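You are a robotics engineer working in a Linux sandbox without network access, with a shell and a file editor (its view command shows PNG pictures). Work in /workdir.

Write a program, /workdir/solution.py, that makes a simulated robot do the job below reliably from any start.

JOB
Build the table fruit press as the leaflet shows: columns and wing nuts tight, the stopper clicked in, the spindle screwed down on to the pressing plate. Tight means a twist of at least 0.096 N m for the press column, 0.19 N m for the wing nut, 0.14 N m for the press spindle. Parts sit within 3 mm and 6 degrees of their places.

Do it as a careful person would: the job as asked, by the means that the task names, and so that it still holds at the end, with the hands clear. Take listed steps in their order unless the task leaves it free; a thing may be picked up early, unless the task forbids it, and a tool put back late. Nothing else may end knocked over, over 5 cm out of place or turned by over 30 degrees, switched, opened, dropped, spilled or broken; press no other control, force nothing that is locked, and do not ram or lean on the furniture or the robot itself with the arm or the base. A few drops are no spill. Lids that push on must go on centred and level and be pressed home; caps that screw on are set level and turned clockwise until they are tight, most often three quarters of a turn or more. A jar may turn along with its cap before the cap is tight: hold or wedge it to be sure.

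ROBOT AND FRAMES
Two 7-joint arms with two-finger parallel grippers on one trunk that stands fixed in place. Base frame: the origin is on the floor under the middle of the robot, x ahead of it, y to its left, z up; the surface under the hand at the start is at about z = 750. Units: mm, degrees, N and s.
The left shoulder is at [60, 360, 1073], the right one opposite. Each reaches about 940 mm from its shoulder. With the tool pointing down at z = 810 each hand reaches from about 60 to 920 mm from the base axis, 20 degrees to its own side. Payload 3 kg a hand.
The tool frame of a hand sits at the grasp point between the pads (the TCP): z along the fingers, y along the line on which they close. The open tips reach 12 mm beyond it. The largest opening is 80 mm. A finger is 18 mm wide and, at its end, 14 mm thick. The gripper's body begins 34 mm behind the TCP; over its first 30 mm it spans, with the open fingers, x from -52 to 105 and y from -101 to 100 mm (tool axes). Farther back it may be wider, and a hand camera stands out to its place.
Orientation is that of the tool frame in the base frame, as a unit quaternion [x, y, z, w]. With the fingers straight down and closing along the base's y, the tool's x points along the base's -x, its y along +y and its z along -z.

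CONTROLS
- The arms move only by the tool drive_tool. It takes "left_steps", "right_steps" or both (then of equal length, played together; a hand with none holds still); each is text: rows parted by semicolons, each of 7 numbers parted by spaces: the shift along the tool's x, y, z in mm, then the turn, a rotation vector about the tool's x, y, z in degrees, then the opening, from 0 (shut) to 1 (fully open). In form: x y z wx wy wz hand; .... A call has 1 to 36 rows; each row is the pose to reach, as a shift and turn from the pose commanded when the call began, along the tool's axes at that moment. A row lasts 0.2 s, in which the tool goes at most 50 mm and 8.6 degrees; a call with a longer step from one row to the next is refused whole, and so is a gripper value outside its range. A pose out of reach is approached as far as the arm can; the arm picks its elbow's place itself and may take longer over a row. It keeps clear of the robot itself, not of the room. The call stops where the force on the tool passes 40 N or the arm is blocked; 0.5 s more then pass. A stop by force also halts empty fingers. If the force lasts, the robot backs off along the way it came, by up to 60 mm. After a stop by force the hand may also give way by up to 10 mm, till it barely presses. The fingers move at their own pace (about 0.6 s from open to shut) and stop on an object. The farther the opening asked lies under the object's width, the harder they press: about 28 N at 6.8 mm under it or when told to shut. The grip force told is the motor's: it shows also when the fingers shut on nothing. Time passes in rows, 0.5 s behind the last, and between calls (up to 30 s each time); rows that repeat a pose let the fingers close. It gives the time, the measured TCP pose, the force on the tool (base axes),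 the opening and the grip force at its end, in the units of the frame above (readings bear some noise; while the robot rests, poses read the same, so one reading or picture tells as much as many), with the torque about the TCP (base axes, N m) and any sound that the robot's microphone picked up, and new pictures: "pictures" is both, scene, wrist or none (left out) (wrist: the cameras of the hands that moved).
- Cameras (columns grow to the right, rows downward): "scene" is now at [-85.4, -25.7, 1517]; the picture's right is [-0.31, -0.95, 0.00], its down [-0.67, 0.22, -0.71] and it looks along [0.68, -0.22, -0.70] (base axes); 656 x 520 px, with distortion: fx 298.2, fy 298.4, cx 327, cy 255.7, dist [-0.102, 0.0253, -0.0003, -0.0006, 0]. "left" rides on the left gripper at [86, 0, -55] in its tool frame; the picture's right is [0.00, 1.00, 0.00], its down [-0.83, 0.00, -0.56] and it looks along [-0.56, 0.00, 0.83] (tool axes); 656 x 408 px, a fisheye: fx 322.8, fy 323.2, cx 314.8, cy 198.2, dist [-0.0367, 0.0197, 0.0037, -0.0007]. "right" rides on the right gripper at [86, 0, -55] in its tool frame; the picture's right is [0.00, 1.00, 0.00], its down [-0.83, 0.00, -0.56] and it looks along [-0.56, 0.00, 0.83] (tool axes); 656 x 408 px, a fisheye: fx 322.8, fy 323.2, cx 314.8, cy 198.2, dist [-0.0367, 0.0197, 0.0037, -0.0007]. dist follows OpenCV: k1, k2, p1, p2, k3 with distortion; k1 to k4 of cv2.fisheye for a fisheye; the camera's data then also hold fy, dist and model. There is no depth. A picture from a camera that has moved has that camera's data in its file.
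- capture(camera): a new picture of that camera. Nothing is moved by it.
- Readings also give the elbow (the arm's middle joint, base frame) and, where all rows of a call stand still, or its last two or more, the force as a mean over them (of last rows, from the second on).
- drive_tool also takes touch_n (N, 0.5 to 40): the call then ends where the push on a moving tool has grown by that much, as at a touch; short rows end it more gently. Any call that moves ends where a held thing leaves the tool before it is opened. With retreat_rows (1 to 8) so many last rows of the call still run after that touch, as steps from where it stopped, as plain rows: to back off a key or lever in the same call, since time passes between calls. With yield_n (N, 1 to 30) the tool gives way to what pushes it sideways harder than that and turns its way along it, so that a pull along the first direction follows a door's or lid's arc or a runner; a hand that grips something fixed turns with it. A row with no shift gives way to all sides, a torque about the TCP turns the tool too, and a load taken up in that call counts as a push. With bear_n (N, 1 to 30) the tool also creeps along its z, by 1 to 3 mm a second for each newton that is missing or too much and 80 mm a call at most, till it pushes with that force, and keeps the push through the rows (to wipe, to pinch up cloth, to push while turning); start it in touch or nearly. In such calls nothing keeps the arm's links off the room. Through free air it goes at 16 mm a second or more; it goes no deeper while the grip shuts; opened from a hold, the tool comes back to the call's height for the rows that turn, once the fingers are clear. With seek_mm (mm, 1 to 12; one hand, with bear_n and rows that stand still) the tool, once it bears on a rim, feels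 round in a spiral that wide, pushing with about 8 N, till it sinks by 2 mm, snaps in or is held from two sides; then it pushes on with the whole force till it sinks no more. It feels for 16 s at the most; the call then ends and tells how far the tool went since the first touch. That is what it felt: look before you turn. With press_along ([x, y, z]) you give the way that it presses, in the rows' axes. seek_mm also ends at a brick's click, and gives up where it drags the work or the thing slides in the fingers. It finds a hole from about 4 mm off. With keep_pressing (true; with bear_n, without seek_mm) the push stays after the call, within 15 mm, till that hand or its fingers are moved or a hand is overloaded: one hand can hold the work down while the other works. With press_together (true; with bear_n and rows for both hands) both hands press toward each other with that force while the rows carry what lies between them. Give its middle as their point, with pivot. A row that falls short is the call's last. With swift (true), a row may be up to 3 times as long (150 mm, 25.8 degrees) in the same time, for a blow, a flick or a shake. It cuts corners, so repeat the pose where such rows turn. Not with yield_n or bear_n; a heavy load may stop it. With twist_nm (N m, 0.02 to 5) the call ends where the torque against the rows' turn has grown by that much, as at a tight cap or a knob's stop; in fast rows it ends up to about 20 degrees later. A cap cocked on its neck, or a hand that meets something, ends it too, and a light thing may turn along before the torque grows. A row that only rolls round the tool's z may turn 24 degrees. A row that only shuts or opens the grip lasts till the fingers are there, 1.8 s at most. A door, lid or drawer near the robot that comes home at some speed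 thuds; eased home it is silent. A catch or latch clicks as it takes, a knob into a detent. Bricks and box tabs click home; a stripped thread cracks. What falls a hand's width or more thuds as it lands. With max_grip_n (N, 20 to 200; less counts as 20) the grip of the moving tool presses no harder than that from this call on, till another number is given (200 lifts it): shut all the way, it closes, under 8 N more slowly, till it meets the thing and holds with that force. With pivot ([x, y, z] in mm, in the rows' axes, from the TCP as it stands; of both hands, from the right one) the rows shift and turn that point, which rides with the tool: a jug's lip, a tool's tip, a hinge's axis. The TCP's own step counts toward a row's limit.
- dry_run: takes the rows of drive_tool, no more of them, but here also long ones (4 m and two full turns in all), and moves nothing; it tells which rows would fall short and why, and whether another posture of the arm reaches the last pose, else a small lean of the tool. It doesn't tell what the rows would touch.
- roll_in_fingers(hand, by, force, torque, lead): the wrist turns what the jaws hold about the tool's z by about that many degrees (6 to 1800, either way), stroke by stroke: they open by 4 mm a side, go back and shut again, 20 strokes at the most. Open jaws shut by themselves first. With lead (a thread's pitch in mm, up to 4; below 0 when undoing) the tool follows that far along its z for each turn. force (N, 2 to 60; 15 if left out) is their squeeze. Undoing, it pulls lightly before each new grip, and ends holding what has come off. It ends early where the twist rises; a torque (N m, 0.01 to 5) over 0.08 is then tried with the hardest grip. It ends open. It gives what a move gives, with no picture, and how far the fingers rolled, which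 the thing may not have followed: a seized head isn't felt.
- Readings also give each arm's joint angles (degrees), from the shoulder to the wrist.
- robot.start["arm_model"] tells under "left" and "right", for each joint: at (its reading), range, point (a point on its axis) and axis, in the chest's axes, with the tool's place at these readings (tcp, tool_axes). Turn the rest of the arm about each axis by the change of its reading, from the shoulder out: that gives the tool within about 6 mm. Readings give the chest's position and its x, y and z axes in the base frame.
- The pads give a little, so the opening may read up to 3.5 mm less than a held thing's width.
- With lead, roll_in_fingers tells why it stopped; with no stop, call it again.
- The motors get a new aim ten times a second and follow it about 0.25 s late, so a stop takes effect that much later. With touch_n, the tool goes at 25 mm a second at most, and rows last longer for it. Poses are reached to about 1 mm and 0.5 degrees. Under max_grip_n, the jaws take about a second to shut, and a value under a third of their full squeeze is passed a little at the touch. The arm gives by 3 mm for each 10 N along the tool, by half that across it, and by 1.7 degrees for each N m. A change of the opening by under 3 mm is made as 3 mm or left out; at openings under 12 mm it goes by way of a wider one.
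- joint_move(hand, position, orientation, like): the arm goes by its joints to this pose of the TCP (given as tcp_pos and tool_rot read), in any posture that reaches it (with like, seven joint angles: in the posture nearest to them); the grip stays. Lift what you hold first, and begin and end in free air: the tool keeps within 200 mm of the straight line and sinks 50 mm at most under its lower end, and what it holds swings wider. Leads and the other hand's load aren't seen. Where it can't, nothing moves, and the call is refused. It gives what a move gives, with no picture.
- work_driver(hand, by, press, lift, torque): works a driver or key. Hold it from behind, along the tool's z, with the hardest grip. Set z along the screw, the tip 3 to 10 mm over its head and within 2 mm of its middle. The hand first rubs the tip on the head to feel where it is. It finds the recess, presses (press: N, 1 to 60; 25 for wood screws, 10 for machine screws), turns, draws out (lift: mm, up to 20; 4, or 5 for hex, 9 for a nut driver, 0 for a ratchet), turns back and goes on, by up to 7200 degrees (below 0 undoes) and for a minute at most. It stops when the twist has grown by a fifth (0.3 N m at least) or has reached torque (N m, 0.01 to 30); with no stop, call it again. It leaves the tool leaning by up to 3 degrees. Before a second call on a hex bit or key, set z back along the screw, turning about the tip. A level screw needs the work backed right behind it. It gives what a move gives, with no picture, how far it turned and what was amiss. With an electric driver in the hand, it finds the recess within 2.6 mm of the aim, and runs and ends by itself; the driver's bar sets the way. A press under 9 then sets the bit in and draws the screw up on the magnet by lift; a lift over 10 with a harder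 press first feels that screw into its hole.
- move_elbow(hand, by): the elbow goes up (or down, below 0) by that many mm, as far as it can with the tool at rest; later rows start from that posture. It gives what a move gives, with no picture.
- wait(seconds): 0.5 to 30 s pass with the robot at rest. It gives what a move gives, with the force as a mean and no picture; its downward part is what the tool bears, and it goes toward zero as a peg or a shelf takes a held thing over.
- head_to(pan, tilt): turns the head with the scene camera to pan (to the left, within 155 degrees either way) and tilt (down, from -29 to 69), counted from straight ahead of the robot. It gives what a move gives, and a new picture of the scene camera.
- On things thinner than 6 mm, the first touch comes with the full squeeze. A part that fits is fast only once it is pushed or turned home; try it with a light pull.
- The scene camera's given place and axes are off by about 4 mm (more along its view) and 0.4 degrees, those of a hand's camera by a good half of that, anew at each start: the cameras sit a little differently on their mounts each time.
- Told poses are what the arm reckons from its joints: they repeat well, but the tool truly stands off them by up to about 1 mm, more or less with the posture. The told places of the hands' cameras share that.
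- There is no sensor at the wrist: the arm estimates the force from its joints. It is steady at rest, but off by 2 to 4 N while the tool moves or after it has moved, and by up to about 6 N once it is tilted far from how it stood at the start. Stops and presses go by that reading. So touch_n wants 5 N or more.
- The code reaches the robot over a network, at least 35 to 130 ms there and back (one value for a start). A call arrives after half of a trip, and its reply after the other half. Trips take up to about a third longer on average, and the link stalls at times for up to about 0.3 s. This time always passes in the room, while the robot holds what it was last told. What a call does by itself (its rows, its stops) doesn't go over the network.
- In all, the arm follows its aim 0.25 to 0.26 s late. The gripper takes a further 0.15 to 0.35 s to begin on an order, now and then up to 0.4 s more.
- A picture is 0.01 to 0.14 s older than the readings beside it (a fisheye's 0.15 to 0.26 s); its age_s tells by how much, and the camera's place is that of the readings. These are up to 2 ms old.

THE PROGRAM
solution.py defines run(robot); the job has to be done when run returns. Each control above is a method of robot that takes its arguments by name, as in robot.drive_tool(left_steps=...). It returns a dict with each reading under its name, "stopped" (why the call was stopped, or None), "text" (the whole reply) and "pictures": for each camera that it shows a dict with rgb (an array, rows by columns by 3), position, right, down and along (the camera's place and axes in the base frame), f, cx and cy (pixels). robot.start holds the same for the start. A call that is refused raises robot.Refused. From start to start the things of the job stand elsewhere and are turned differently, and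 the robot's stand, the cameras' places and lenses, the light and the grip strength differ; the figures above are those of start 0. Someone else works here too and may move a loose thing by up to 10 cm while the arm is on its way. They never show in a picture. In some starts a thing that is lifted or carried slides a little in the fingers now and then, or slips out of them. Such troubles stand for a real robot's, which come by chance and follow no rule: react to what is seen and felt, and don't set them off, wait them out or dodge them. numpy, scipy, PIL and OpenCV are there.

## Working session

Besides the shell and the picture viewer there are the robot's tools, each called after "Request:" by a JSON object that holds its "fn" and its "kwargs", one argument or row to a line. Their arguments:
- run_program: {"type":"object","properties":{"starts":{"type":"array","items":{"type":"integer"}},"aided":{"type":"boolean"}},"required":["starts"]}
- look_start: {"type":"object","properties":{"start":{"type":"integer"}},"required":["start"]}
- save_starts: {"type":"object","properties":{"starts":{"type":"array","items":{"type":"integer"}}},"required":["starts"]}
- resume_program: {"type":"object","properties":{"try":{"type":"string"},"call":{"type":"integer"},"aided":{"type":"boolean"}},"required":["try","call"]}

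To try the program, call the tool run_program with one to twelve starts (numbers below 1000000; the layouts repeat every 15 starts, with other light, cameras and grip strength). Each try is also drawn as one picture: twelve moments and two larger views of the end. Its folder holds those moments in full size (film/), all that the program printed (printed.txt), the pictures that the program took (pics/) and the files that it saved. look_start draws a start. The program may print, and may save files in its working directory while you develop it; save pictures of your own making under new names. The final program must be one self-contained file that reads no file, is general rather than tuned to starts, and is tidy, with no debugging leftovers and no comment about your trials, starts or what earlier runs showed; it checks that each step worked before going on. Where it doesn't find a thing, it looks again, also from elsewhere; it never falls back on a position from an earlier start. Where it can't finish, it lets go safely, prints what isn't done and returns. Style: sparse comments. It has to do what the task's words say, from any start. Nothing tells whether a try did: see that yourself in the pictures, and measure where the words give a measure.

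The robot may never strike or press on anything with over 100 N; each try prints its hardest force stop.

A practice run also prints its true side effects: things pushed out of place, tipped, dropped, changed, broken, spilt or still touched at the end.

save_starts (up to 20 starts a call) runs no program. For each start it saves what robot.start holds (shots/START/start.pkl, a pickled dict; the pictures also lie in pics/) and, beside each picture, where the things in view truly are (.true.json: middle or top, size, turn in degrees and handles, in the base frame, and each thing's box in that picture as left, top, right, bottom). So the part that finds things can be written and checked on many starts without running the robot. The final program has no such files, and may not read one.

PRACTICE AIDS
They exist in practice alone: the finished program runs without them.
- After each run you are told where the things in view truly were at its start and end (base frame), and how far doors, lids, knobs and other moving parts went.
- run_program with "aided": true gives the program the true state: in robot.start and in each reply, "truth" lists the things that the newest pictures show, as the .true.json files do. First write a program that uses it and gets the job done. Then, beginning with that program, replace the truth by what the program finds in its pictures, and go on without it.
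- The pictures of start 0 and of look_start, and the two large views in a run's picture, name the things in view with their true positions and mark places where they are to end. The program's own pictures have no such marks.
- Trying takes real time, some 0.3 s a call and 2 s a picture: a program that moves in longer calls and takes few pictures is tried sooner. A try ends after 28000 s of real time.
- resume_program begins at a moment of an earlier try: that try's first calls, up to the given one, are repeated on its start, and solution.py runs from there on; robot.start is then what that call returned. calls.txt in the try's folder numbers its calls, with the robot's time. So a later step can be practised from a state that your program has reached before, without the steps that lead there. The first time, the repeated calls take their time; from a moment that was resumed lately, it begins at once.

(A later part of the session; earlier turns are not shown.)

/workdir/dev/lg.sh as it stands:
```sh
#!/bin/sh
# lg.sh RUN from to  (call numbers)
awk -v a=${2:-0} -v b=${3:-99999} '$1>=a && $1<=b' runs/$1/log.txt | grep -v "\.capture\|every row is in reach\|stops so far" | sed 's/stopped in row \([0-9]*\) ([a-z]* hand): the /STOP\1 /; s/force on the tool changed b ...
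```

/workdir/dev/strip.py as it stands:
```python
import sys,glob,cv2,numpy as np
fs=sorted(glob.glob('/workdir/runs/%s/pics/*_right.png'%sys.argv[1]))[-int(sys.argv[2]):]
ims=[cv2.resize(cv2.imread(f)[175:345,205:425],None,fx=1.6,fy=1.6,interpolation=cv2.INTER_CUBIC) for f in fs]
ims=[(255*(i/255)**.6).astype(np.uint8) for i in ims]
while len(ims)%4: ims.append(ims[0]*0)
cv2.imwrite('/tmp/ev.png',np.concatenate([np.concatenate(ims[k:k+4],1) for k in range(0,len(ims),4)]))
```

Request:
{"fn": "resume_program", "kwargs": {
  "try": "019_start200",
  "call": 516
}}

```text
start 200: the program ran to its end; ended at 749 s after 20 calls; force stops 0; side effects: tp nut1 is still touched; picture: runs/021_start200/film.png
truly, at the start (base frame, mm): basket slat middle [652.0, 212.0, 808.0], turned 0.0 degrees; basket slat middle [652.0, 166.0, 808.0], turned 0.0 degrees; basket slat middle [652.0, 120.0, 808.0], turned 0.0 degrees; basket slat middle [652.0, 74.0, 808.0], turned 0.0 degrees; basket slat middle [652.0, 28.0, 808.0], turned 0.0 degrees; basket slat middle [708.0, 212.0, 808.0], turned 0.0 degrees; basket slat middle [708.0, 166.0, 808.0], turned 0.0 degrees; basket slat middle [708.0, 120.0, 808.0], turned 0.0 degrees; basket slat middle [708.0, 74.0, 808.0], turned 0.0 degrees; basket slat middle [708.0, 28.0, 808.0], turned 0.0 degrees; basket hoop middle [827.0, 233.0, 771.0], turned 142.0 degrees; pressing plate middle [911.0, -512.0, 811.0], turned -164.0 degrees; cross bar middle [880.0, -160.0, 783.0], turned -90.0 degrees; drain stopper middle [750.0, -530.0, 770.0], turned -110.0 degrees; press column middle [715.0, -350.0, 825.0], turned -90.0 degrees; press column middle [780.0, -350.0, 825.0], turned -90.0 degrees
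truly, at the end (base frame, mm): basket slat middle [690.0, -189.0, 828.0], turned 35.0 degrees; basket slat middle [690.0, -131.0, 828.0], turned -36.0 degrees; basket slat middle [771.0, -131.0, 828.0], turned 36.0 degrees; basket slat middle [746.0, -113.0, 828.0], turned -108.0 degrees; basket slat middle [771.0, -190.0, 828.0], turned -36.0 degrees; basket slat middle [681.0, -160.0, 828.0], turned 0.0 degrees; basket slat middle [715.0, -112.0, 828.0], turned 108.0 degrees; basket slat middle [746.0, -208.0, 828.0], turned -72.0 degrees; basket slat middle [715.0, -208.0, 828.0], turned 71.0 degrees; basket hoop middle [732.0, -160.0, 864.0], turned 90.0 degrees; pressing plate middle [731.0, -160.0, 835.0], turned 93.0 degrees; cross bar middle [732.0, -161.0, 907.0], turned -90.0 degrees; drain stopper middle [660.0, -160.0, 799.0], turned 136.0 degrees; press column middle [731.0, -55.0, 862.0], turned -60.0 degrees; press column middle [730.0, -265.0, 862.0], turned -75.0 degrees; wing nut middle [574.0, -380.0, 773.0], turned -98.0 degrees
```

```bash
cd /workdir; W=160 sh dev/lg.sh 021_start200; python3 dev/strip.py 021_start200 8
```

```text
 2 736.6 .r travel/go n14 [571.7 -384.9 804.5] L0 Y-6 g42.0 F [-1 -2 -4] T0.00 q [23, 25, -23, 133, 23, 24, -13] 
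 3 737.4 .r run/script n1 [571.5 -385 789.9] L0 Y-7 g42.0 F [-1 -2 -2] T-0.04 q [22, 27, -21, 132, 25, 24, -14] 
 4 738.9 .r script/feel n5 [572 -385.1 770.3] L0 Y-7 g42.0 F [-1 -2 -1] T-0.05 q [20, 30, -19, 131, 27, 22, -15] 
 5 740.0 .r run/script n3 [571.9 -385.1 770.4] L0 Y-7 g42.0 F [-1 -2 -1] T-0.05 q [20, 30, -19, 131, 27, 22, -15] 
 7 741.4 .r script/fingers n2 [571.9 -385.1 770.3] L0 Y-7 g36.0 F [-1 -2 -1] T-0.05 q [20, 30, -19, 131, 27, 22, -15] 
 9 742.4 .r script/fingers n2 [571.9 -385.1 770.3] L0 Y-7 g33.0 F [-1 -2 -1] T-0.05 q [20, 30, -19, 131, 27, 22, -15] 
 11 743.9 .r script/fingers n2 [571.9 -385.1 770.3] L0 Y-7 g30.0 F [-1 -2 -1] T-0.05 q [20, 30, -19, 131, 27, 22, -15] 
 13 745.4 .r script/fingers n2 [571.9 -385.1 770.3] L0 Y-7 g27.3 F [-1 -2 -1] T-0.05 q [20, 30, -19, 131, 27, 22, -15] 
 15 747.3 .r script/fingers n2 [571.9 -385.1 770.4] L0 Y-7 g26.2 F [-1 -2 -1] T-0.04 q [20, 30, -19, 131, 27, 22, -15] 
 17 748.2 .r script/fingers n2 [571.9 -385.1 770.4] L0 Y-7 g26.2 F [-1 -2 -1] T-0.04 q [20, 30, -19, 131, 27, 22, -15] 
 19 749.4 .r run/script n3 [572.3 -385.1 785.4] L0 Y-7 g26.2 F [-2 -3 -4] T-0.02 q [21, 28, -21, 132, 25, 23, -14] 
```

View /tmp/ev.png

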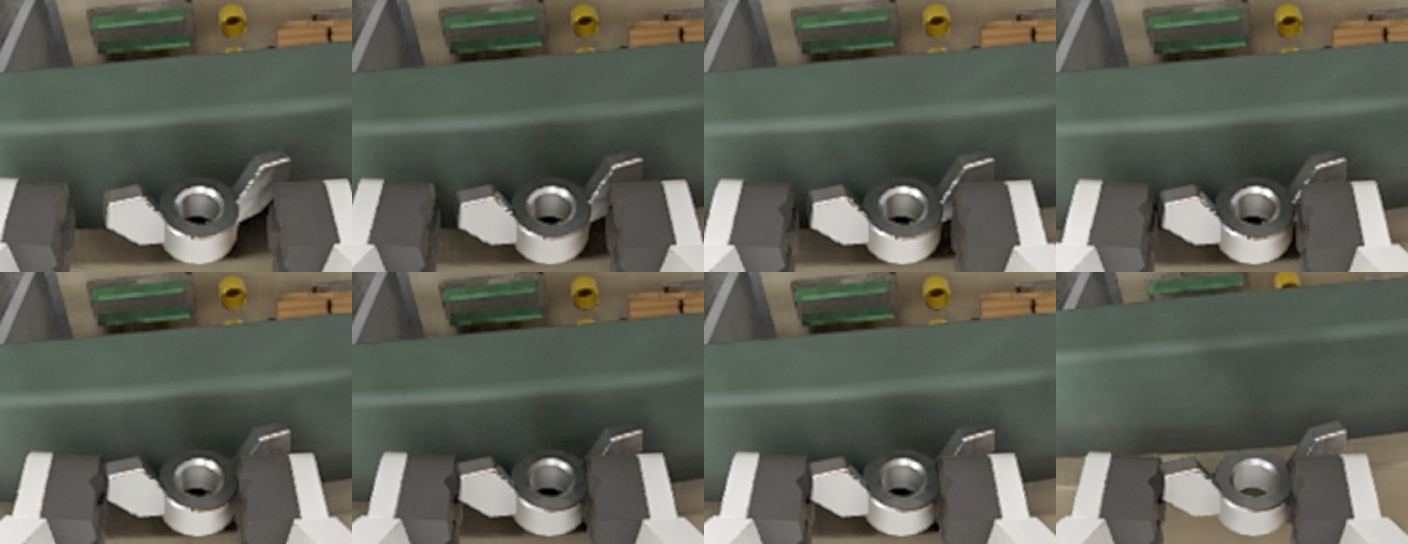

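```bash
cd /workdir; wc -l src/*.py; cat src/10_motion.py
```

```text
   290 src/10_motion.py
   144 src/20_shapes.py
   339 src/30_vision.py
   269 src/35_world.py
   287 src/40_plan.py
   645 src/50_job.py
  1974 total
"""Builds the table fruit press in the order of its leaflet."""
import collections
import functools
import itertools

import cv2
import numpy as np
from scipy.ndimage import gaussian_filter1d
from scipy.spatial.transform import Rotation

X, Y, Z = np.eye(3)
DOWN = np.diag([-1.0, 1.0, -1.0])
norm, inverse = np.linalg.norm, np.linalg.inv


class Trouble(Exception):
    """A step went wrong and may be tried again after a new look."""


class Dropped(Trouble):
    """The part left the fingers."""


# ---------------------------------------------------------------- geometry

def turn(axis, degrees):
    return Rotation.from_rotvec(np.multiply(axis, degrees), degrees=True).as_matrix()


def rotvec(matrix):
    return Rotation.from_matrix(matrix).as_rotvec(degrees=True)


def dot(a, b):
    return (a * b).sum(-1)


def unit(vectors):
    return vectors / np.maximum(norm(vectors, axis=-1, keepdims=True), 1e-9)


def best_of(scored):
    return max(scored, key=lambda one: one[0])


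def frame(at=(0, 0, 0), rot=np.eye(3)):
    pose = np.eye(4)
    pose[:3, :3], pose[:3, 3] = rot, at
    return pose


def carry(pose, points):
    """Points given in a pose's frame, or in that of each of many poses."""
    if pose.ndim > 2:
        return points @ pose[:, :3, :3].transpose(0, 2, 1) + pose[:, None, :3, 3]
    return np.asarray(points, float) @ pose[:3, :3].T + pose[:3, 3]


def nudge(change):
    return frame(change[:3], turn(change[3:], 1))


def spun(pose, axis, degrees, about=(0, 0, 0)):
    """A pose turned about a line that is given in its own frame."""
    return pose @ frame(about, turn(axis, degrees)) @ frame(np.negative(about))


def moved(pose, shift):
    return frame(pose[:3, 3] + shift, pose[:3, :3])


def at_height(pose, z):
    return moved(pose, (z - pose[2, 3]) * Z)


def heading(degrees):
    return turn(Z, degrees)[:, 0]


def bearing(vector):
    return np.degrees(np.arctan2(vector[1], vector[0]))


def wrap(degrees, period=360):
    return (degrees + period / 2) % period - period / 2


def between(a, b):
    """The shortest rotation from direction a to direction b, as a rotation vector."""
    axis = np.cross(a, b)
    return axis * np.degrees(np.arctan2(norm(axis), np.dot(a, b))) / max(norm(axis), 1e-12)


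def tilt(pose):
    return norm(between(pose[:3, 2], Z))


def downward(pose):
    return -pose[2, :3]


def upright(at, yaw):
    return frame(at, turn(Z, yaw) @ DOWN)


# ---------------------------------------------------------------- arms

READY = np.array([0.0, 20, 0, 90, 0, 70, 0])
GIRTH = np.array([30, 30, 46, 52, 57, 36, 36, 57, 57])


def links(tool, wrist, forearm, left):
    """The middles of balls, with the radii GIRTH, that stand for the arm from the flange to the forearm."""
    y, z, at = np.moveaxis(tool[..., :3, 1:], -1, 0)
    return np.stack([at - 130 * z + 60 * y, at - 130 * z - 60 * y, at - 207 * z, wrist, wrist + 82 * left,
                     *[wrist - back * forearm + aside * left for back, aside in ((85, 80), (155, 80), (215, 0), (300, 0))]], -2)


class Arm:
    """One arm. Rows count from the commanded pose, so that pose is tracked as `aim`.

    `load` is the part in the fingers, `hold` its pose in the tool's frame, `lens` the camera's mounting error.
    `shunned` are tool poses that went wrong, each with what it costs to go near it again.
    """

    def __init__(self, robot, side):
        self.robot, self.side = robot, side
        self.model = {key: np.array(value) for key, value in robot.start['arm_model'][side].items()}
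        self.chest = frame(robot.start['chest position'], np.transpose(robot.start['chest axes']))
        self.shoulder, self.mirror = carry(self.chest, self.model['point'][0]), np.sign(self.model['axis'][0, 2])
        self.mid_roll = -self.mirror * self.model['range'][6].mean()
        self.home = upright((380, np.copysign(540, self.shoulder[1]), 1100), 0)
        self.load = self.hold = self.first_hold = self.grasp = None
        self.lens, self.clicked, self.shunned = np.eye(4), False, []
        self.read(robot.start)
        self.aim, self.opening = self.pose, self.gap

    def read(self, reply):
        side = self.side
        self.pose = frame(reply[side + '_tcp_pos'], Rotation.from_quat(reply[side + '_tool_rot']).as_matrix())
        self.gap, self.time = reply[side + '_finger_gap'], reply['time']
        self.joints, self.twist = np.array(reply[side + '_joint angles']), reply[side + '_ft_torque'][2]
        self.stopped = reply['stopped'] or ''
        self.clicked |= any(sound in str(reply.get('heard')) for sound in ('snap', 'click'))

    def shun(self, pose, price=4):
        self.shunned.append((pose, price))

    def view(self):
        return View(self.robot.capture(camera=self.side)['pictures'][self.side], self.lens, self.gap)

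    def chain(self, joints):
        """The tool's pose at these joint angles, and for each joint a point on its axis and that axis."""
        pose, points, axes = self.chest, [], []
        for change, point, axis in zip(joints - self.model['at'], self.model['point'], self.model['axis']):
            points.append(carry(pose, point))
            axes.append(pose[:3, :3] @ axis)
            pose = spun(pose, axis, change, point)
        return pose @ frame(self.model['tcp'], self.model['tool_axes'].T), np.array(points), np.array(axes)

    def follow(self, joints, poses):
        """How the arm takes a way, with the least motion of its joints: their angles and the links at each pose."""
        tool, points, axes = self.chain(joints)
        for pose in poses:
            slopes = np.c_[np.radians(np.cross(axes, tool[:3, 3] - points)), axes]
            lack = np.r_[(pose - tool)[:3, 3], rotvec(pose[:3, :3] @ tool[:3, :3].T)]
            joints = joints + slopes @ np.linalg.solve(slopes.T @ slopes + 0.005 * np.eye(6), lack)
            tool, points, axes = self.chain(joints)
            yield joints, links(tool, points[4], self.mirror * axes[4], axes[5])

    def posture(self, poses):
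        """With the elbow up: the wrist's distance, its outward bend, its roll from the middle, and the links."""
        x, y, z, at = np.moveaxis(poses[..., :3, :], -1, 0)
        hub = at - 207 * z - self.shoulder
        wrist = hub - 88 * unit(hub - dot(hub, z)[..., None] * z)
        far, out = norm(wrist, axis=-1), unit(wrist * [1, 1, 0])

        def sloping(angle):
            return out * np.cos(angle)[..., None] + Z * np.sin(angle)[..., None]

        slope = np.arctan2(wrist[..., 2], dot(wrist, out))
        slope -= np.arccos(np.clip((far ** 2 + 393 ** 2 - 327 ** 2) / (786 * far), -1, 1))
        bend = np.degrees(np.arcsin(np.clip(dot(z, sloping(slope + np.radians(78))), -1, 1)))
        forearm = sloping(np.maximum(slope - np.radians(12), np.arctan2(z[..., 2], dot(z, out)) + np.radians(15)))
        roll = wrap(np.degrees(np.arctan2(-dot(forearm, y), -dot(forearm, x))) - self.mid_roll)
        left = unit(np.cross(forearm, z))
        wrist = self.shoulder + hub - 88 * np.cross(z, left)
        return far, bend, roll, links(poses, wrist, sloping(slope - np.radians(12)), left)

    def in_reach(self, pose):
        return moved(pose, 1.1 * max(0, self.posture(pose)[0] - 713) * unit((self.shoulder - pose[:3, 3]) * [1, 1, 0]))

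    def split(self, pose):
        """Place, lean and yaw of a pose, the yaw wound as the wrist has to wind it."""
        lean = between(-Z, pose[:3, 2])
        yaw = bearing(-(turn(lean, 1).T @ pose[:3, 0]))
        wound = bearing(pose[:3, 3] - self.shoulder) + self.mid_roll + self.posture(pose)[2]
        return np.r_[pose[:3, 3], lean, wound + wrap(yaw - wound)]

    def steps(self, start, goals, step, degrees):
        poses, old = [], self.split(start)
        for goal in goals:
            new = self.split(goal)
            change = new - old
            count = max(1, int(np.ceil(max(norm(change[:3]) / step, norm(change[3:]) / degrees) - 1e-6)))
            states = [old + change * k / count for k in range(1, count + 1)]
            poses += [frame(state[:3], turn(state[3:6], 1) @ turn(Z, state[6]) @ DOWN) for state in states]
            old = new
        return poses

    def rows(self, poses, openings):
        lines, spin = [], np.zeros(3)
        for pose, opening in zip(poses, openings):
            step = inverse(self.aim) @ pose
            short = rotvec(step[:3, :3])
            spin = min(short, short * (1 - 360 / max(norm(short), 1e-9)), key=lambda v: norm(v - spin))
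            lines.append(' '.join('%.3f' % v for v in (*step[:3, 3], *spin, np.clip(opening / 80, 0, 1))))
        return {self.side + '_steps': ';'.join(lines)}

    def can_pass(self, goals):
        poses = self.steps(self.aim, goals, 150, 25)
        poses = poses if len(poses) <= 36 else self.steps(self.aim, goals, 300, 50)
        try:
            return 'fall short' not in self.robot.dry_run(**self.rows(poses, [self.opening] * len(poses)))['text']
        except self.robot.Refused:
            return True

    def check_load(self):
        if self.load and self.opening == 0 and ('left the tool' in self.stopped or self.gap < 0.4 * self.grasp.width):
            raise Dropped('it left the fingers')

    def drive(self, poses, openings, slack=4, **options):
        """Plays rows; tells whether the last one was reached."""
        if len(poses) > 36:
            return all(self.drive(poses[rows], openings[rows], slack, **options) for rows in (np.s_[:30], np.s_[30:]))
        self.read(self.robot.drive_tool(**self.rows(poses, openings), **options))
        self.opening = openings[-1]
        miss = inverse(poses[-1]) @ self.pose
        reached = not self.stopped and max(norm(miss[:3, 3]), norm(rotvec(miss[:3, :3]))) < slack
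        if 'on the row' in self.stopped and 'touch_n' in options:
            start, way = self.aim[:3, 3], unit(poses[-1][:3, 3] - self.aim[:3, 3])
            self.aim = moved(self.aim, way * dot(self.pose[:3, 3] - start, way))
        else:
            self.aim = poses[-1] if reached else self.pose
        self.check_load()
        return reached

    def move(self, goal, step=20, rest=0, **options):
        poses = self.steps(self.aim, [goal], step, 7) + [goal] * rest
        return self.drive(poses, [self.opening] * len(poses), **options)

    def shift(self, by, **options):
        return self.move(moved(self.aim, by), **options)

    def feel(self, by, newtons=6, step=4.5):
        """A guarded straight move; tells whether it touched."""
        return not self.shift(by, step=step, touch_n=newtons)

    def align(self, goal, point=(0, 0, 0)):
        """Goes to a pose, and on by what a point that rides with the tool then lacks."""
        self.move(goal, step=15)
        miss = carry(goal, point) - carry(self.pose, point)
        if norm(miss[:2]) > 0.8:
            self.shift(miss * [1, 1, 0])

    def fingers(self, opening):
        self.drive([self.aim] * 2, [opening] * 2, np.inf)

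    def bear(self, newtons, **options):
        along = [float(v) for v in self.aim[:3, :3].T @ -Z]
        still = self.rows([self.aim] * 4, [self.opening] * 4)
        self.read(self.robot.drive_tool(**still, bear_n=newtons, press_along=along, **options))
        self.aim = self.pose if self.stopped else at_height(self.aim, self.pose[2, 3] - 0.3 * newtons)
        self.check_load()

    def rolled(self, start, degrees, sink, rate):
        """Rows that turn about the tool's own axis, clockwise from above when it points down."""
        count = int(np.ceil(abs(degrees) / rate))
        return [start @ frame(Z * sink * k / count, turn(Z, degrees * k / count)) for k in range(1, count + 1)]

    def elbow_is_up(self):
        return abs(self.chain(self.joints)[2][3, 2]) < 0.5 + norm(self.pose[:2, 2])

    def unwind(self):
        """Goes by the joints into a plain posture high over the table: the way out of a wound-up arm."""
        self.move(self.in_reach(at_height(self.aim, max(self.aim[2, 3], 1080))), step=40)
        self.read(self.robot.joint_move(hand=self.side, position=self.chain(READY)[0][:3, 3].tolist(),
                                        orientation=[0, 1, 0, 0], like=READY.tolist()))
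        self.aim = self.pose
        self.check_load()
```

```bash
cd /workdir; sed -n 1,520p src/50_job.py
```

```text
# ---------------------------------------------------------------- the job

SURVEY = {'right': [(170, -20), (130, -190), (130, -360), (20, -470), (-90, -350), (-90, -190), (-130, -20)],
          'left': [(-50, 280), (-100, 150), (130, 130), (130, 330), (-50, 300)]}
PECKS = [(0, 0), (0, 1.3), (0, -1.3), (1.2, 0), (-1.2, 0), (1.2, 1.5), (-1.2, 1.5), (-1.2, -1.5), (1.2, -1.5),
         (0, 2.8), (0, -2.8)]
SPIRAL = [0.56 * np.sqrt(k) * heading(137.5 * k)[:2] for k in range(20)]
DROOP = 0.15  # How far a load may sag, for each millimetre that it reaches beyond the fingers.
PATIENCE = 2400  # Seconds after which no new try is begun.


class Job:
    def __init__(self, robot):
        self.robot = robot
        self.right, self.left = self.arms = Arm(robot, 'right'), Arm(robot, 'left')
        self.base, self.board, self.leaflet = None, None, Thing(LEAFLET, None)
        self.fixed, self.parts = [], []

    def things(self, *but):
        return [thing for thing in self.fixed + self.parts if thing.pose is not None and thing not in but]

    # Moving and looking

    def park(self, arm):
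        if norm((arm.pose - arm.home)[:3, 3]) > 30:
            self.go(arm, arm.home, arm.opening)

    def go(self, arm, goal, opening, then=()):
        """Goes up, across and down, as high as the things on the way ask for, in a posture that also suits what follows."""
        points = np.r_[tips(max(opening, arm.opening, arm.gap)), BODY][::2]
        if arm.load:
            held = carry(arm.hold, arm.load.shape.points[::3])
            points = np.r_[points, held + DROOP * np.outer(norm(held[:, :2], axis=1), Z)]
        pace, relief = (45, 15) if arm.load else (70, 19), Relief(self.things())
        for unwound in (False, True):
            if unwound or not arm.load and not arm.elbow_is_up():
                arm.unwind()
            up, over = overpass(arm, arm.aim, goal, relief, points)
            way = [up, over, goal, *then]
            if passes(arm, arm.joints, way, relief) < len(way) or not arm.can_pass(way):
                continue
            rising = arm.steps(arm.aim, [up, up], *pace) if up[2, 3] > arm.aim[2, 3] + 2 else []
            poses = arm.steps(up, [over, over, goal] if over[2, 3] > goal[2, 3] + 2 else [goal], *pace) + [goal] * 2
            if arm.drive(rising + poses, [arm.opening] * len(rising) + [opening] * len(poses), 8, swift=True):
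                miss = inverse(arm.aim) @ arm.pose
                arm.aim = arm.aim @ nudge(0.5 * np.r_[miss[:3, 3], rotvec(miss[:3, :3])])
                return
            if arm.stopped:
                arm.shift(25 * Z)
                break
        arm.shun(goal)
        raise Trouble('the %s arm did not get there' % arm.side)

    def travel(self, arm, goal, opening, then=()):
        self.park(self.left if arm is self.right else self.right)
        self.go(arm, goal, opening, then)

    def look(self, target, count=1, distance=200, arms=None, earlier=()):
        """Views of a point from several sides."""
        views, relief = [], Relief(self.things())
        for _ in range(count):
            choices = [(*viewpoint(arm, target, distance, relief, [*earlier, *views]), arm) for arm in arms or self.arms]
            cost, pose, arm = min(choices, key=lambda one: one[0] + norm((one[1] - one[2].pose)[:3, 3]) / 300)
            if np.isfinite(cost):
                self.travel(arm, pose, 80)
                views.append(arm.view())
        return views

    def survey(self, arm, earlier=()):
        views = []
        for x, y in SURVEY[arm.side]:
            target = carry(self.board.pose, (x, y, 8))
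            near = [view for view in [*earlier, *views] if norm(view.project(target) - view.centre) < 60]
            views += self.look(target, 1, 250, [arm], near)
        return views

    # Finding things

    def lay_out(self, board):
        """Puts down what the kit has at set places on its board."""
        self.board = Thing(BOARD, board)
        self.fixed = [self.base, self.board, self.leaflet, Thing(LABEL, board), Thing(TABLE, board @ frame((-174, 0, -12)))]
        homes = {'column': PINS[:2], 'slat': SLOTS[::-1], 'bar': [RISERS], 'nut': [None] * 2}
        self.parts = [Part(kind, None if home is None else board @ home)
                      for kind in KINDS.values() for home in homes.get(kind.name, [None])]

    def find_bench(self):
        picture = self.robot.start['pictures']['scene']
        for pan in (-10, -35, 15, None):
            scene = View(picture)
            at, score = red_disc(scene, 795)
            if score > 0.5:
                break
            if pan is None:
                raise Trouble('the base of the press is not in sight')
            for arm in self.arms:
                self.park(arm)
            picture = self.robot.head_to(pan=pan, tilt=45)['pictures']['scene']
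        self.base = Thing(BASE, frame((*at[:2], 762)))
        self.lay_out(self.base.pose)
        self.measure_leaflet(self.base.pose @ frame((265, 0, -12)), [scene], 24,
                             grid(np.arange(-70, 71, 10), np.arange(-400, 401, 10)), 8)

    def measure_leaflet(self, pose, views, degrees, shifts, blur):
        others = self.things(self.leaflet)
        for view in views:
            view.explain(others)
        pose = slide(LEAFLET, [spun(pose, Z, a) for a in range(-degrees, degrees + 1, 3)], shifts, views, blur)
        self.leaflet.pose = fit(LEAFLET, pose, views, others, (15, 15, 0.1, 0.1, 0.1, 4), pose, (10, 8, 6, 4, 3))

    def measure_base(self):
        """Finds the base and the mounting error of the right hand's camera together."""
        views = []
        for _ in range(3):
            views += self.look(carry(self.base.pose, 30 * Z), 4, 235, [self.right], views)
            find_fingers(views)
            for view in views:
                view.explain([])
            turns = [spun(self.base.pose, Z, a) for a in range(-8, 9, 4)]
            pose = slide(BASE, turns, grid(*[np.arange(-40, 41, 4)] * 2), views, 4)
            spread = (10, 10, 8, 0.01, 0.01, 5)
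            pose = fit(BASE, pose, views, [], spread, pose, (8, 6, 4), None, 500)
            pose = fit(BASE, pose, views, [], spread, pose, (4, 3, 3, 2, 2), LENS_SPREAD, 500)
            if agreement(BASE, pose, views, []) > 0.2:
                self.base, self.right.lens = Thing(BASE, pose), inverse(views[0].told) @ views[0].pose
                self.lay_out(pose)
                return views
        raise Trouble('the base of the press is not clear to see')

    def take_stock(self):
        self.find_bench()
        views = self.measure_base() + self.survey(self.right)
        board = self.board.pose
        self.lay_out(fit(BOARD, board, views, self.things(self.board), (1.5, 1.5, 0.01, 0.01, 0.01, 1), board, most=800))
        lefts = self.survey(self.left)
        find_fingers(lefts)
        board = self.board.pose
        self.lay_out(fit(BOARD, board, lefts, self.things(self.board), (0.5, 0.5, 0.3, 0.01, 0.01, 0.1), board,
                         (6, 4, 3, 2, 2), LENS_SPREAD, 800))
        self.left.lens = inverse(lefts[0].told) @ lefts[0].pose
        views += lefts
        self.measure_leaflet(self.leaflet.pose, views, 6, grid(np.arange(-70, 71, 5), np.arange(-30, 31, 5)), 5)
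        for name in ('hoop', 'plate', 'spindle', 'nut', 'stopper'):
            for part in self.of_kind(name):
                score, pose = locate(part.kind, views, self.things())
                part.pose = pose if score > 0.6 * part.kind.least else None
                if score < part.kind.least + 0.03:
                    self.attempt(self.find, part)

    def of_kind(self, name):
        return [part for part in self.parts if part.kind.name == name]

    def find(self, part):
        """Looks closely at a part where it was last, and else searches the table for it."""
        kind, surveys, found = part.kind, [], [(0, None, [])]
        if part.pose is not None:
            part.last_seen, part.hints = part.middle, [*part.hints, part.pose]
        part.in_stand, last = False, part.last_seen
        for search in range(4):
            near = last
            if search % 2 or last is None:
                surveys += self.survey(self.right, surveys) + self.survey(self.left, surveys)
                pose = locate(kind, surveys[-12:], self.things(part))[1]
                near = None if pose is None else carry(pose, kind.shape.middle)
            if near is not None:
                found.append(self.close_in(part, near))
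            score, pose, views = best_of(found)
            if score > kind.least * (1 - 0.13 * search):
                part.pose, part.views, part.hints = pose, views, []
                part.seat = self.seat_under(part)
                return
        part.pose = None
        raise Trouble('it is not to be found')

    def close_in(self, part, near):
        """How well close views show a part near a point, less a little for the way that it has come; its pose; the views."""
        kind, views, hints = part.kind, [], part.hints
        for _ in range(3):
            views = views[-2:] + self.look(near, 2, earlier=views)
            score, pose = locate(kind, views, self.things(part), near, hints)
            middle = near if pose is None else carry(pose, kind.shape.middle)
            score -= 0 if part.last_seen is None else min(norm(middle - part.last_seen) / 3000, 0.04)
            elsewhere = score > 0.7 * kind.least and norm(middle - near) > 30
            if not elsewhere and (score > kind.least + 0.05 or len(views) > 2):
                break
            if score > 0.7 * kind.least:
                near, hints = middle, [*part.hints, pose]
        return score, pose, views

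    def seat_under(self, part):
        """The free seat in which a part stands, if any."""
        goals = places(part.kind, self.base, part.kind.seats, self.things(part))
        return next((goal for goal in goals if norm((self.base.pose @ goal.local - part.pose)[:2, 3]) < 3
                     and abs(rotvec((inverse(self.base.pose @ goal.local) @ part.pose)[:3, :3])[2]) < 9
                     and self.sits(part, goal, False)), None)

    def sits(self, part, goal, home):
        """Whether a part's pose is that of its seat: right home, or else on the way there."""
        seat, kind = self.base.pose @ goal.local, part.kind
        height, lean = (part.pose - seat)[2, 3] + kind.travel, norm(between(part.pose[:3, 2], seat[:3, 2]))
        turned = 0 if kind.rounded or kind.thread else wrap(bearing(part.pose[:3, 0]) - bearing(seat[:3, 0]), 180)
        slack = 0 if home else kind.travel + 1 + 3 * (kind.shape is STOPPER)
        return (-3.5 < height < 2.2 + slack and lean < (4.5 if home or not slack > 1 else 12) and abs(turned) < 5
                and norm((part.pose - seat)[:2, 3]) < (2.5 if home else 4))

    def inspect(self, part, views):
        """Sets the pose of a part that was put in its seat to what the views show; tells whether they show it."""
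        seat, kind = self.base.pose @ part.seat.local, part.kind
        pose = frame((*seat[:2, 3], part.pose[2, 3]), turn(Z, bearing(part.pose[:3, 0])))
        rivals = [pose] + [spun(pose, heading(a), lean) for lean in (5, 10, 18) for a in range(0, 360, 45)]
        if not kind.rounded:
            rivals += [spun(pose, Z, a) for a in (range(-90, 90, 5) if kind.thread else range(-20, 21, 4))]
        if part.shape is BAR:
            rivals += [spun(pose, Z, a, (0, y, 0)) for a in range(-24, 25) for y in (-105, 105)]
        rises, others = np.outer(np.arange(-6, part.seat.depth + 8, 1.5), Z), self.things(part)
        for view in views:
            view.explain(others)
        fits = [fit(part.shape, start, views, others, (0.5, 0.5, 2, 1.5, 1.5, 3), frame(pose[:3, 3]), (5, 3, 2, 2))
                for start in (pose, slide(part.shape, rivals, rises, views, 0.8))]
        score, found = best_of((agreement(part.shape, one, views, others) - price, one) for one, price in zip(fits, (0, 0.06)))
        seen = score > min(0.5 * kind.least, 0.12) and (found - seat)[2, 3] > -3 - kind.travel
        part.pose = found if seen else pose
        return seen

    # Carrying parts

    def plan(self, part, later=None, **options):
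        """The next leg for a part, one that the arm is known to get through."""
        now, leg, shunned = self.things(part), None, [list(arm.shunned) for arm in self.arms]
        for _ in range(8):
            leg = route(self.arms, part, self.base, self.board, now, later or now, **options)
            snag = leg and self.rehearse(leg, Relief(now))
            if snag is None:
                break
            leg.arm.shun(snag, 30)
            leg = None
        self.right.shunned, self.left.shunned = shunned
        return leg

    def rehearse(self, leg, relief):
        """The end of a leg that the arm would not get to, if any. It is unwound where that helps."""
        arm = leg.arm
        self.park(self.left if arm is self.right else self.right)
        take, leave = leg.source @ leg.grasp.pose, leg.goal.host.pose @ leg.goal.local @ leg.grasp.pose
        way = [*overpass(arm, arm.aim, take @ BACK, relief, BODY[::4]), take @ BACK, take,
               *overpass(arm, take, leave, relief, BODY[::4]), leave, arm.in_reach(leave @ BACK)]
        if not arm.elbow_is_up() or passes(arm, arm.joints, way, relief) < len(way):
            count = 1 + passes(arm, READY, way[1:], relief)
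            if count < len(way):
                return leave if count > 4 else take
            arm.unwind()
        return None if arm.can_pass(way[1:]) else leave if arm.can_pass(way[1:5]) else take

    def pick(self, part, leg):
        arm, grasp = leg.arm, leg.grasp
        taking = inverse(part.pose) @ leg.source @ grasp.pose
        self.travel(arm, part.pose @ taking @ BACK, grasp.opening, [part.pose @ taking])
        view, others = arm.view(), self.things(part)
        spread = (1.5, 1.5, 0.01, 1.5, 1.5, 2) if part.in_stand else (2, 2, 0.01, 0.01, 0.01, 4)
        pose = fit(part.shape, part.pose, [view] + part.views, others, spread, frame(part.pose[:3, 3]), (6, 4, 3, 2))
        if not view.still_shows(Thing(part.shape, pose), others) and norm(part.middle - part.doubted) > 4:
            part.doubted = part.middle
            raise Trouble('it is no longer where it was')
        part.pose, tool = pose, pose @ taking
        self.lower_round(arm, tool, grasp)
        arm.fingers(0)
        askew = not -4 < arm.gap - grasp.width < 2.5
        if askew:
            arm.shun(tool)
            if not (grasp.rough and part.shape in (NUT, STOPPER) and 2 < arm.gap < grasp.opening - 1):
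                arm.fingers(grasp.opening)
                raise Trouble('the fingers did not shut on it')
            grasp = grasp._replace(width=arm.gap)
        slip = inverse(arm.pose) @ tool
        arm.hold = nudge(np.r_[slip[:3, 3] * [1, 0, 1], rotvec(slip[:3, :3]) * Y]) @ inverse(grasp.pose)
        arm.load, arm.grasp, arm.first_hold = part, grasp, arm.hold
        part.pose, part.hints, part.views = None, [pose], []
        part.in_stand, part.fast, part.proof = False, False, 0
        arm.shift(24 * Z, step=12)
        if askew:
            raise Trouble('it turned in the fingers')

    def lower_round(self, arm, tool, grasp):
        """Brings the open fingers to a pose; for a low grip, down to just over the ground."""
        arm.move(tool @ frame(-24 * Z))
        if arm.feel((tool - arm.pose)[:3, 3], 7):
            if norm((tool - arm.pose)[:3, 3]) > 2.5:
                arm.shun(tool)
                raise Trouble('the fingers met something')
            arm.shift(0.7 * Z)
        elif grasp.short and Relief(self.fixed).rise(carry(tool, tips(grasp.opening))) > -3.5:
            arm.shift((0.2 if arm.feel(-7 * Z, step=2.5) else 7) * Z)

    def see_load(self, arm, goal, price):
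        """Looks whether the part has slid in the fingers, and where its goal is; tells how much that changed."""
        view, host, shape = arm.view(), goal.host, arm.load.shape
        before = (host.pose @ goal.local - arm.pose @ arm.hold)[:3, 3]
        pose = slid(shape, arm.pose @ arm.first_hold, arm.pose @ frame(3 * Z), view, price)
        arm.hold = inverse(arm.pose) @ pose
        if goal.depth:
            host.pose = fit(host.shape, host.first_pose, [view], self.things(host) + [Thing(shape, pose)],
                            (1.5, 1.5, 0.01, 0.01, 0.01, 0.7), host.pose, (6, 4, 3, 2), most=600)
        return norm((host.pose @ goal.local - pose)[:3, 3] - before)

    @staticmethod
    def above(arm, goal, height, aside=(0, 0)):
        """The tool pose that holds the part this high over its goal."""
        return moved(goal.host.pose @ goal.local @ frame((*aside, 0)), height * Z) @ inverse(arm.hold)

    @staticmethod
    def left_to_go(arm, goal):
        return (arm.pose @ arm.hold - goal.host.pose @ goal.local)[2, 3]

    def enter(self, arm, goal):
        """Lowers the part into its goal, feeling for the way in; tells whether it went in."""
        kind = arm.load.kind
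        if not goal.depth:
            arm.move(self.above(arm, goal, 6))
            return arm.feel(-22 * Z)
        pecks = {STOPPER: SPIRAL, SLAT: PECKS}.get(kind.shape)
        height, sill, rim = goal.depth + 3, min(0.6 * goal.depth, goal.depth - 3.5), 0
        for aside in pecks or PECKS[:1] * 2:
            arm.align(self.above(arm, goal, height, aside), arm.hold[:3, 3])
            touched = arm.feel(-(height + 6) * Z, step=3 if kind.shape is STOPPER else 4.5)
            if touched and not pecks and sill < self.left_to_go(arm, goal) < goal.depth + 6:
                rim = self.left_to_go(arm, goal)
                arm.bear(8, seek_mm=3)
            left = self.left_to_go(arm, goal)
            if left < -3 or left > goal.depth + 10:
                break
            if touched and left < sill + 2 * (left < rim - 3):
                if kind.shape is STOPPER and goal.host is self.base:
                    arm.feel(-8 * Z, 20, 3)
                elif left > 1.5:
                    arm.feel(-(left + 4) * Z, 10)
                return True
            rim = max(rim, left)
            height = 2.5 + (max(left, goal.depth) if kind.shape is STOPPER else left)
        return False

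    def put(self, arm, goal):
        cloud = carry(goal.host.pose @ goal.local, arm.load.shape.points)
        low = goal.depth + 10
        high = max(low, Relief(self.things()).rise(cloud, 9) + 10)
        self.travel(arm, self.above(arm, goal, high), 0, [self.above(arm, goal, 0)])
        for price in (0.09, 0.04, 0.02):
            for _ in range(3):
                change = self.see_load(arm, goal, price)
                if change < 2.5 and self.left_to_go(arm, goal) < low + 15:
                    break
                if change > 2.5:
                    arm.move(self.above(arm, goal, max(low, self.left_to_go(arm, goal))), rest=2)
                else:
                    arm.move(self.above(arm, goal, self.left_to_go(arm, goal)))
                    if not arm.move(self.above(arm, goal, low), rest=2):
                        raise Trouble('it caught on the way down')
            if self.enter(arm, goal):
                return
            arm.shift(max(4, low - self.left_to_go(arm, goal)) * Z, rest=2)
        raise Trouble('it does not go in')

    def let_go(self, arm, goal=None):
        part = arm.load
        part.pose = goal.host.pose @ goal.local if goal and goal.depth else arm.pose @ arm.hold
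        part.in_stand = bool(goal and goal.depth and goal.host is self.board)
        arm.load = None
        arm.fingers(arm.grasp.opening)
        self.back_off(arm)

    @staticmethod
    def back_off(arm):
        arm.move(arm.in_reach(arm.aim @ BACK), rest=2)

    def transfer(self, part, leg):
        arm, goal = leg.arm, leg.goal
        self.pick(part, leg)
        part.hints.append(goal.host.pose @ goal.local)
        self.put(arm, goal)
        part.hints = []
        if goal.host is self.base:
            part.seat = goal
            if part.kind.thread:
                return self.screw(arm, part)
        self.let_go(arm, goal)

    # Fastening

    def screw(self, arm, part, turned=0):
        """Turns a part that sits on its thread, stroke by stroke, till it is tight.

        The wrist reads twists roughly, so what they exceed a loose part's by is summed up as `proof`.
        """
        thread, seat = part.kind.thread, self.base.pose @ part.seat.local
        grip = seat[:3, 3] + (part.kind.grips[0].point[2] + 3.3) * Z
        arm.load, part.pose = None, arm.pose @ arm.hold
        if tilt(arm.aim @ frame(rot=DOWN)) > 1.5 or norm((arm.pose[:3, 3] - grip)[:2]) > 1.5:
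            arm.fingers(thread.opening)
            arm.move(upright(grip - thread.sunk(turned) * Z, arm.split(arm.aim)[6]))
        for _ in range(45):
            before = arm.posture(arm.aim)[2]
            room = before + thread.stroke / 2
            if room < 25:
                self.wind_back(arm, part, grip - thread.sunk(turned) * Z)
                continue
            late = part.proof > 0 or turned + room > thread.degrees - 330
            angle = 10 if part.proof and not part.kind.rounded else room - 7 * late
            twists = self.stroke(arm, thread, angle, thread.sunk(turned + angle) - thread.sunk(turned), late)
            turned += before - arm.posture(arm.aim)[2]
            missed = arm.gap < part.kind.grips[0].width - 3
            arm.fingers(thread.opening)
            part.pose = frame(seat[:3, 3] - thread.sunk(turned) * Z, turn(Z, bearing((arm.pose @ arm.hold)[:3, 0])))
            if twists and not missed:
                twist = np.mean([thread.limit if twist is None else twist - arm.twist for twist in twists])
                part.proof = max(0, part.proof + twist - thread.loose)
            part.fast = part.proof > 0.2
            if part.fast or missed or turned > thread.degrees + 1100:
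                break
        self.back_off(arm)
        if not part.fast:
            raise Trouble('it does not get tight')

    @staticmethod
    def stroke(arm, thread, angle, sink, late):
        """Grips and turns. Late in the thread, or after a stop, a slow bit follows.

        Gives the twists read then, with None for a stop at the limit.
        """
        poses = [arm.aim] * (3 if arm.opening else 0) + arm.rolled(arm.aim, angle, sink, 15 if late else 23.5)
        free = arm.drive(poses, [0] * len(poses), 8, swift=True, twist_nm=thread.limit)
        if not free and not any(word in arm.stopped for word in ('torque', 'twist')):
            raise Trouble('the hand was stopped while it turned')
        if free and not late:
            return []
        twists = [None] if not free else [arm.twist] if angle > 40 else []
        arm.drive(arm.rolled(arm.aim, 7, 0, 2.5), [0] * 3, 8, twist_nm=0.8)
        return twists + [arm.twist]

    @staticmethod
    def wind_back(arm, part, grip):
        thread = part.kind.thread
        if not arm.opening:
            arm.fingers(thread.opening)
        back = thread.stroke / 2 - arm.posture(arm.aim)[2] if part.kind.rounded else thread.stroke
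        poses = arm.rolled(arm.aim, -back, 0, 23.5)
        end = upright(grip, arm.split(poses[-1])[6])
        poses = [moved(pose, thread.lift * Z) for pose in [arm.aim] * 2 + poses + [end]] if thread.lift else poses[:-1]
        if not arm.drive(poses + [end], [thread.opening] * (len(poses) + 1), 8, swift=True):
            raise Trouble('the hand was stopped while it went back')

    def reach_for(self, part, at, yaws, opening):
        """Brings the best placed hand down to a point on a part that is in its seat."""
        relief = Relief(self.things(part))
        tools = np.array([upright(at, yaw) for yaw in yaws])
        checks = [(tips(opening), 2, 1, np.inf), (BODY, 9, 5, np.inf)]
        costs = np.array([charge(strain(arm, tools, relief, 35), tools, relief, checks)
                          + abs(arm.posture(tools)[2] - arm.posture(arm.aim)[2]) / 400
                          + norm(arm.pose[:3, 3] - at) / 300 for arm in self.arms])
        if not np.isfinite(costs.min()):
            raise Trouble('no hand gets at it')
        side, yaw = np.unravel_index(costs.argmin(), costs.shape)
        arm, tool = self.arms[side], tools[yaw]
        self.travel(arm, tool @ frame(-22 * Z), opening)
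        return arm, tool

    def screw_on(self, part):
        """Takes up a part again that is on its thread but not yet tight."""
        seat = self.base.pose @ part.seat.local
        at = np.r_[seat[:2, 3], part.pose[2, 3] + part.kind.grips[0].point[2] + 3.3]
        yaws = bearing(part.pose[:3, 0]) + np.arange(0, 360, 15 if part.kind.rounded else 180)
        arm, tool = self.reach_for(part, at, yaws, part.kind.thread.opening)
        if arm.feel((tool - arm.pose)[:3, 3], 7):
            raise Trouble('the fingers met something')
        arm.hold = inverse(arm.pose) @ part.pose
        self.screw(arm, part, part.kind.thread.degrees * np.clip((seat - part.pose)[2, 3] / part.kind.thread.travel, 0, 1))

    def click_in(self, part):
        """Presses on the stopper with the shut fingers, harder and harder, till it clicks."""
        top = carry(self.base.pose @ part.seat.local, 38.4 * Z)
        arm, tool = self.reach_for(part, top + 12 * Z, range(0, 360, 15), 0)
        arm.feel((tool - arm.pose)[:3, 3] - 6 * Z, 7)
        for newtons in (14, 22, 30):
            if not arm.clicked:
                arm.bear(newtons)
        if not arm.clicked:
            arm.shift(-6 * Z, step=1)
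        arm.aim = arm.pose
        self.back_off(arm)
        arm.fingers(60)
        part.proof += 1
        part.fast = arm.clicked or part.proof > 2
        if not part.fast:
            part.seat = None
            raise Trouble('no click was heard')

    # Seeing it through

    def advance(self, part):
        """Does the next thing that a part needs."""
        if not part.seat and not part.in_stand:
            self.find(part)
        if not part.seat:
            for arm in self.arms:
                arm.clicked = False
            leg = self.plan(part)
            self.transfer(part, leg) if leg else self.clear_round(part)
        while part.seat and not part.done:
            part.fast |= part.shape is STOPPER and any(arm.clicked for arm in self.arms)
            ready = part.fast or not (part.kind.thread or part.shape is STOPPER)
            if self.confirm(part, ready):
                part.done = ready
                if not ready:
                    self.screw_on(part) if part.kind.thread else self.click_in(part)
                continue
            part.fast, part.proof = False, 0
            if not self.sits(part, part.seat, False) or not part.kind.thread:
                part.seat = None
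            raise Trouble('it does not sit right')
```

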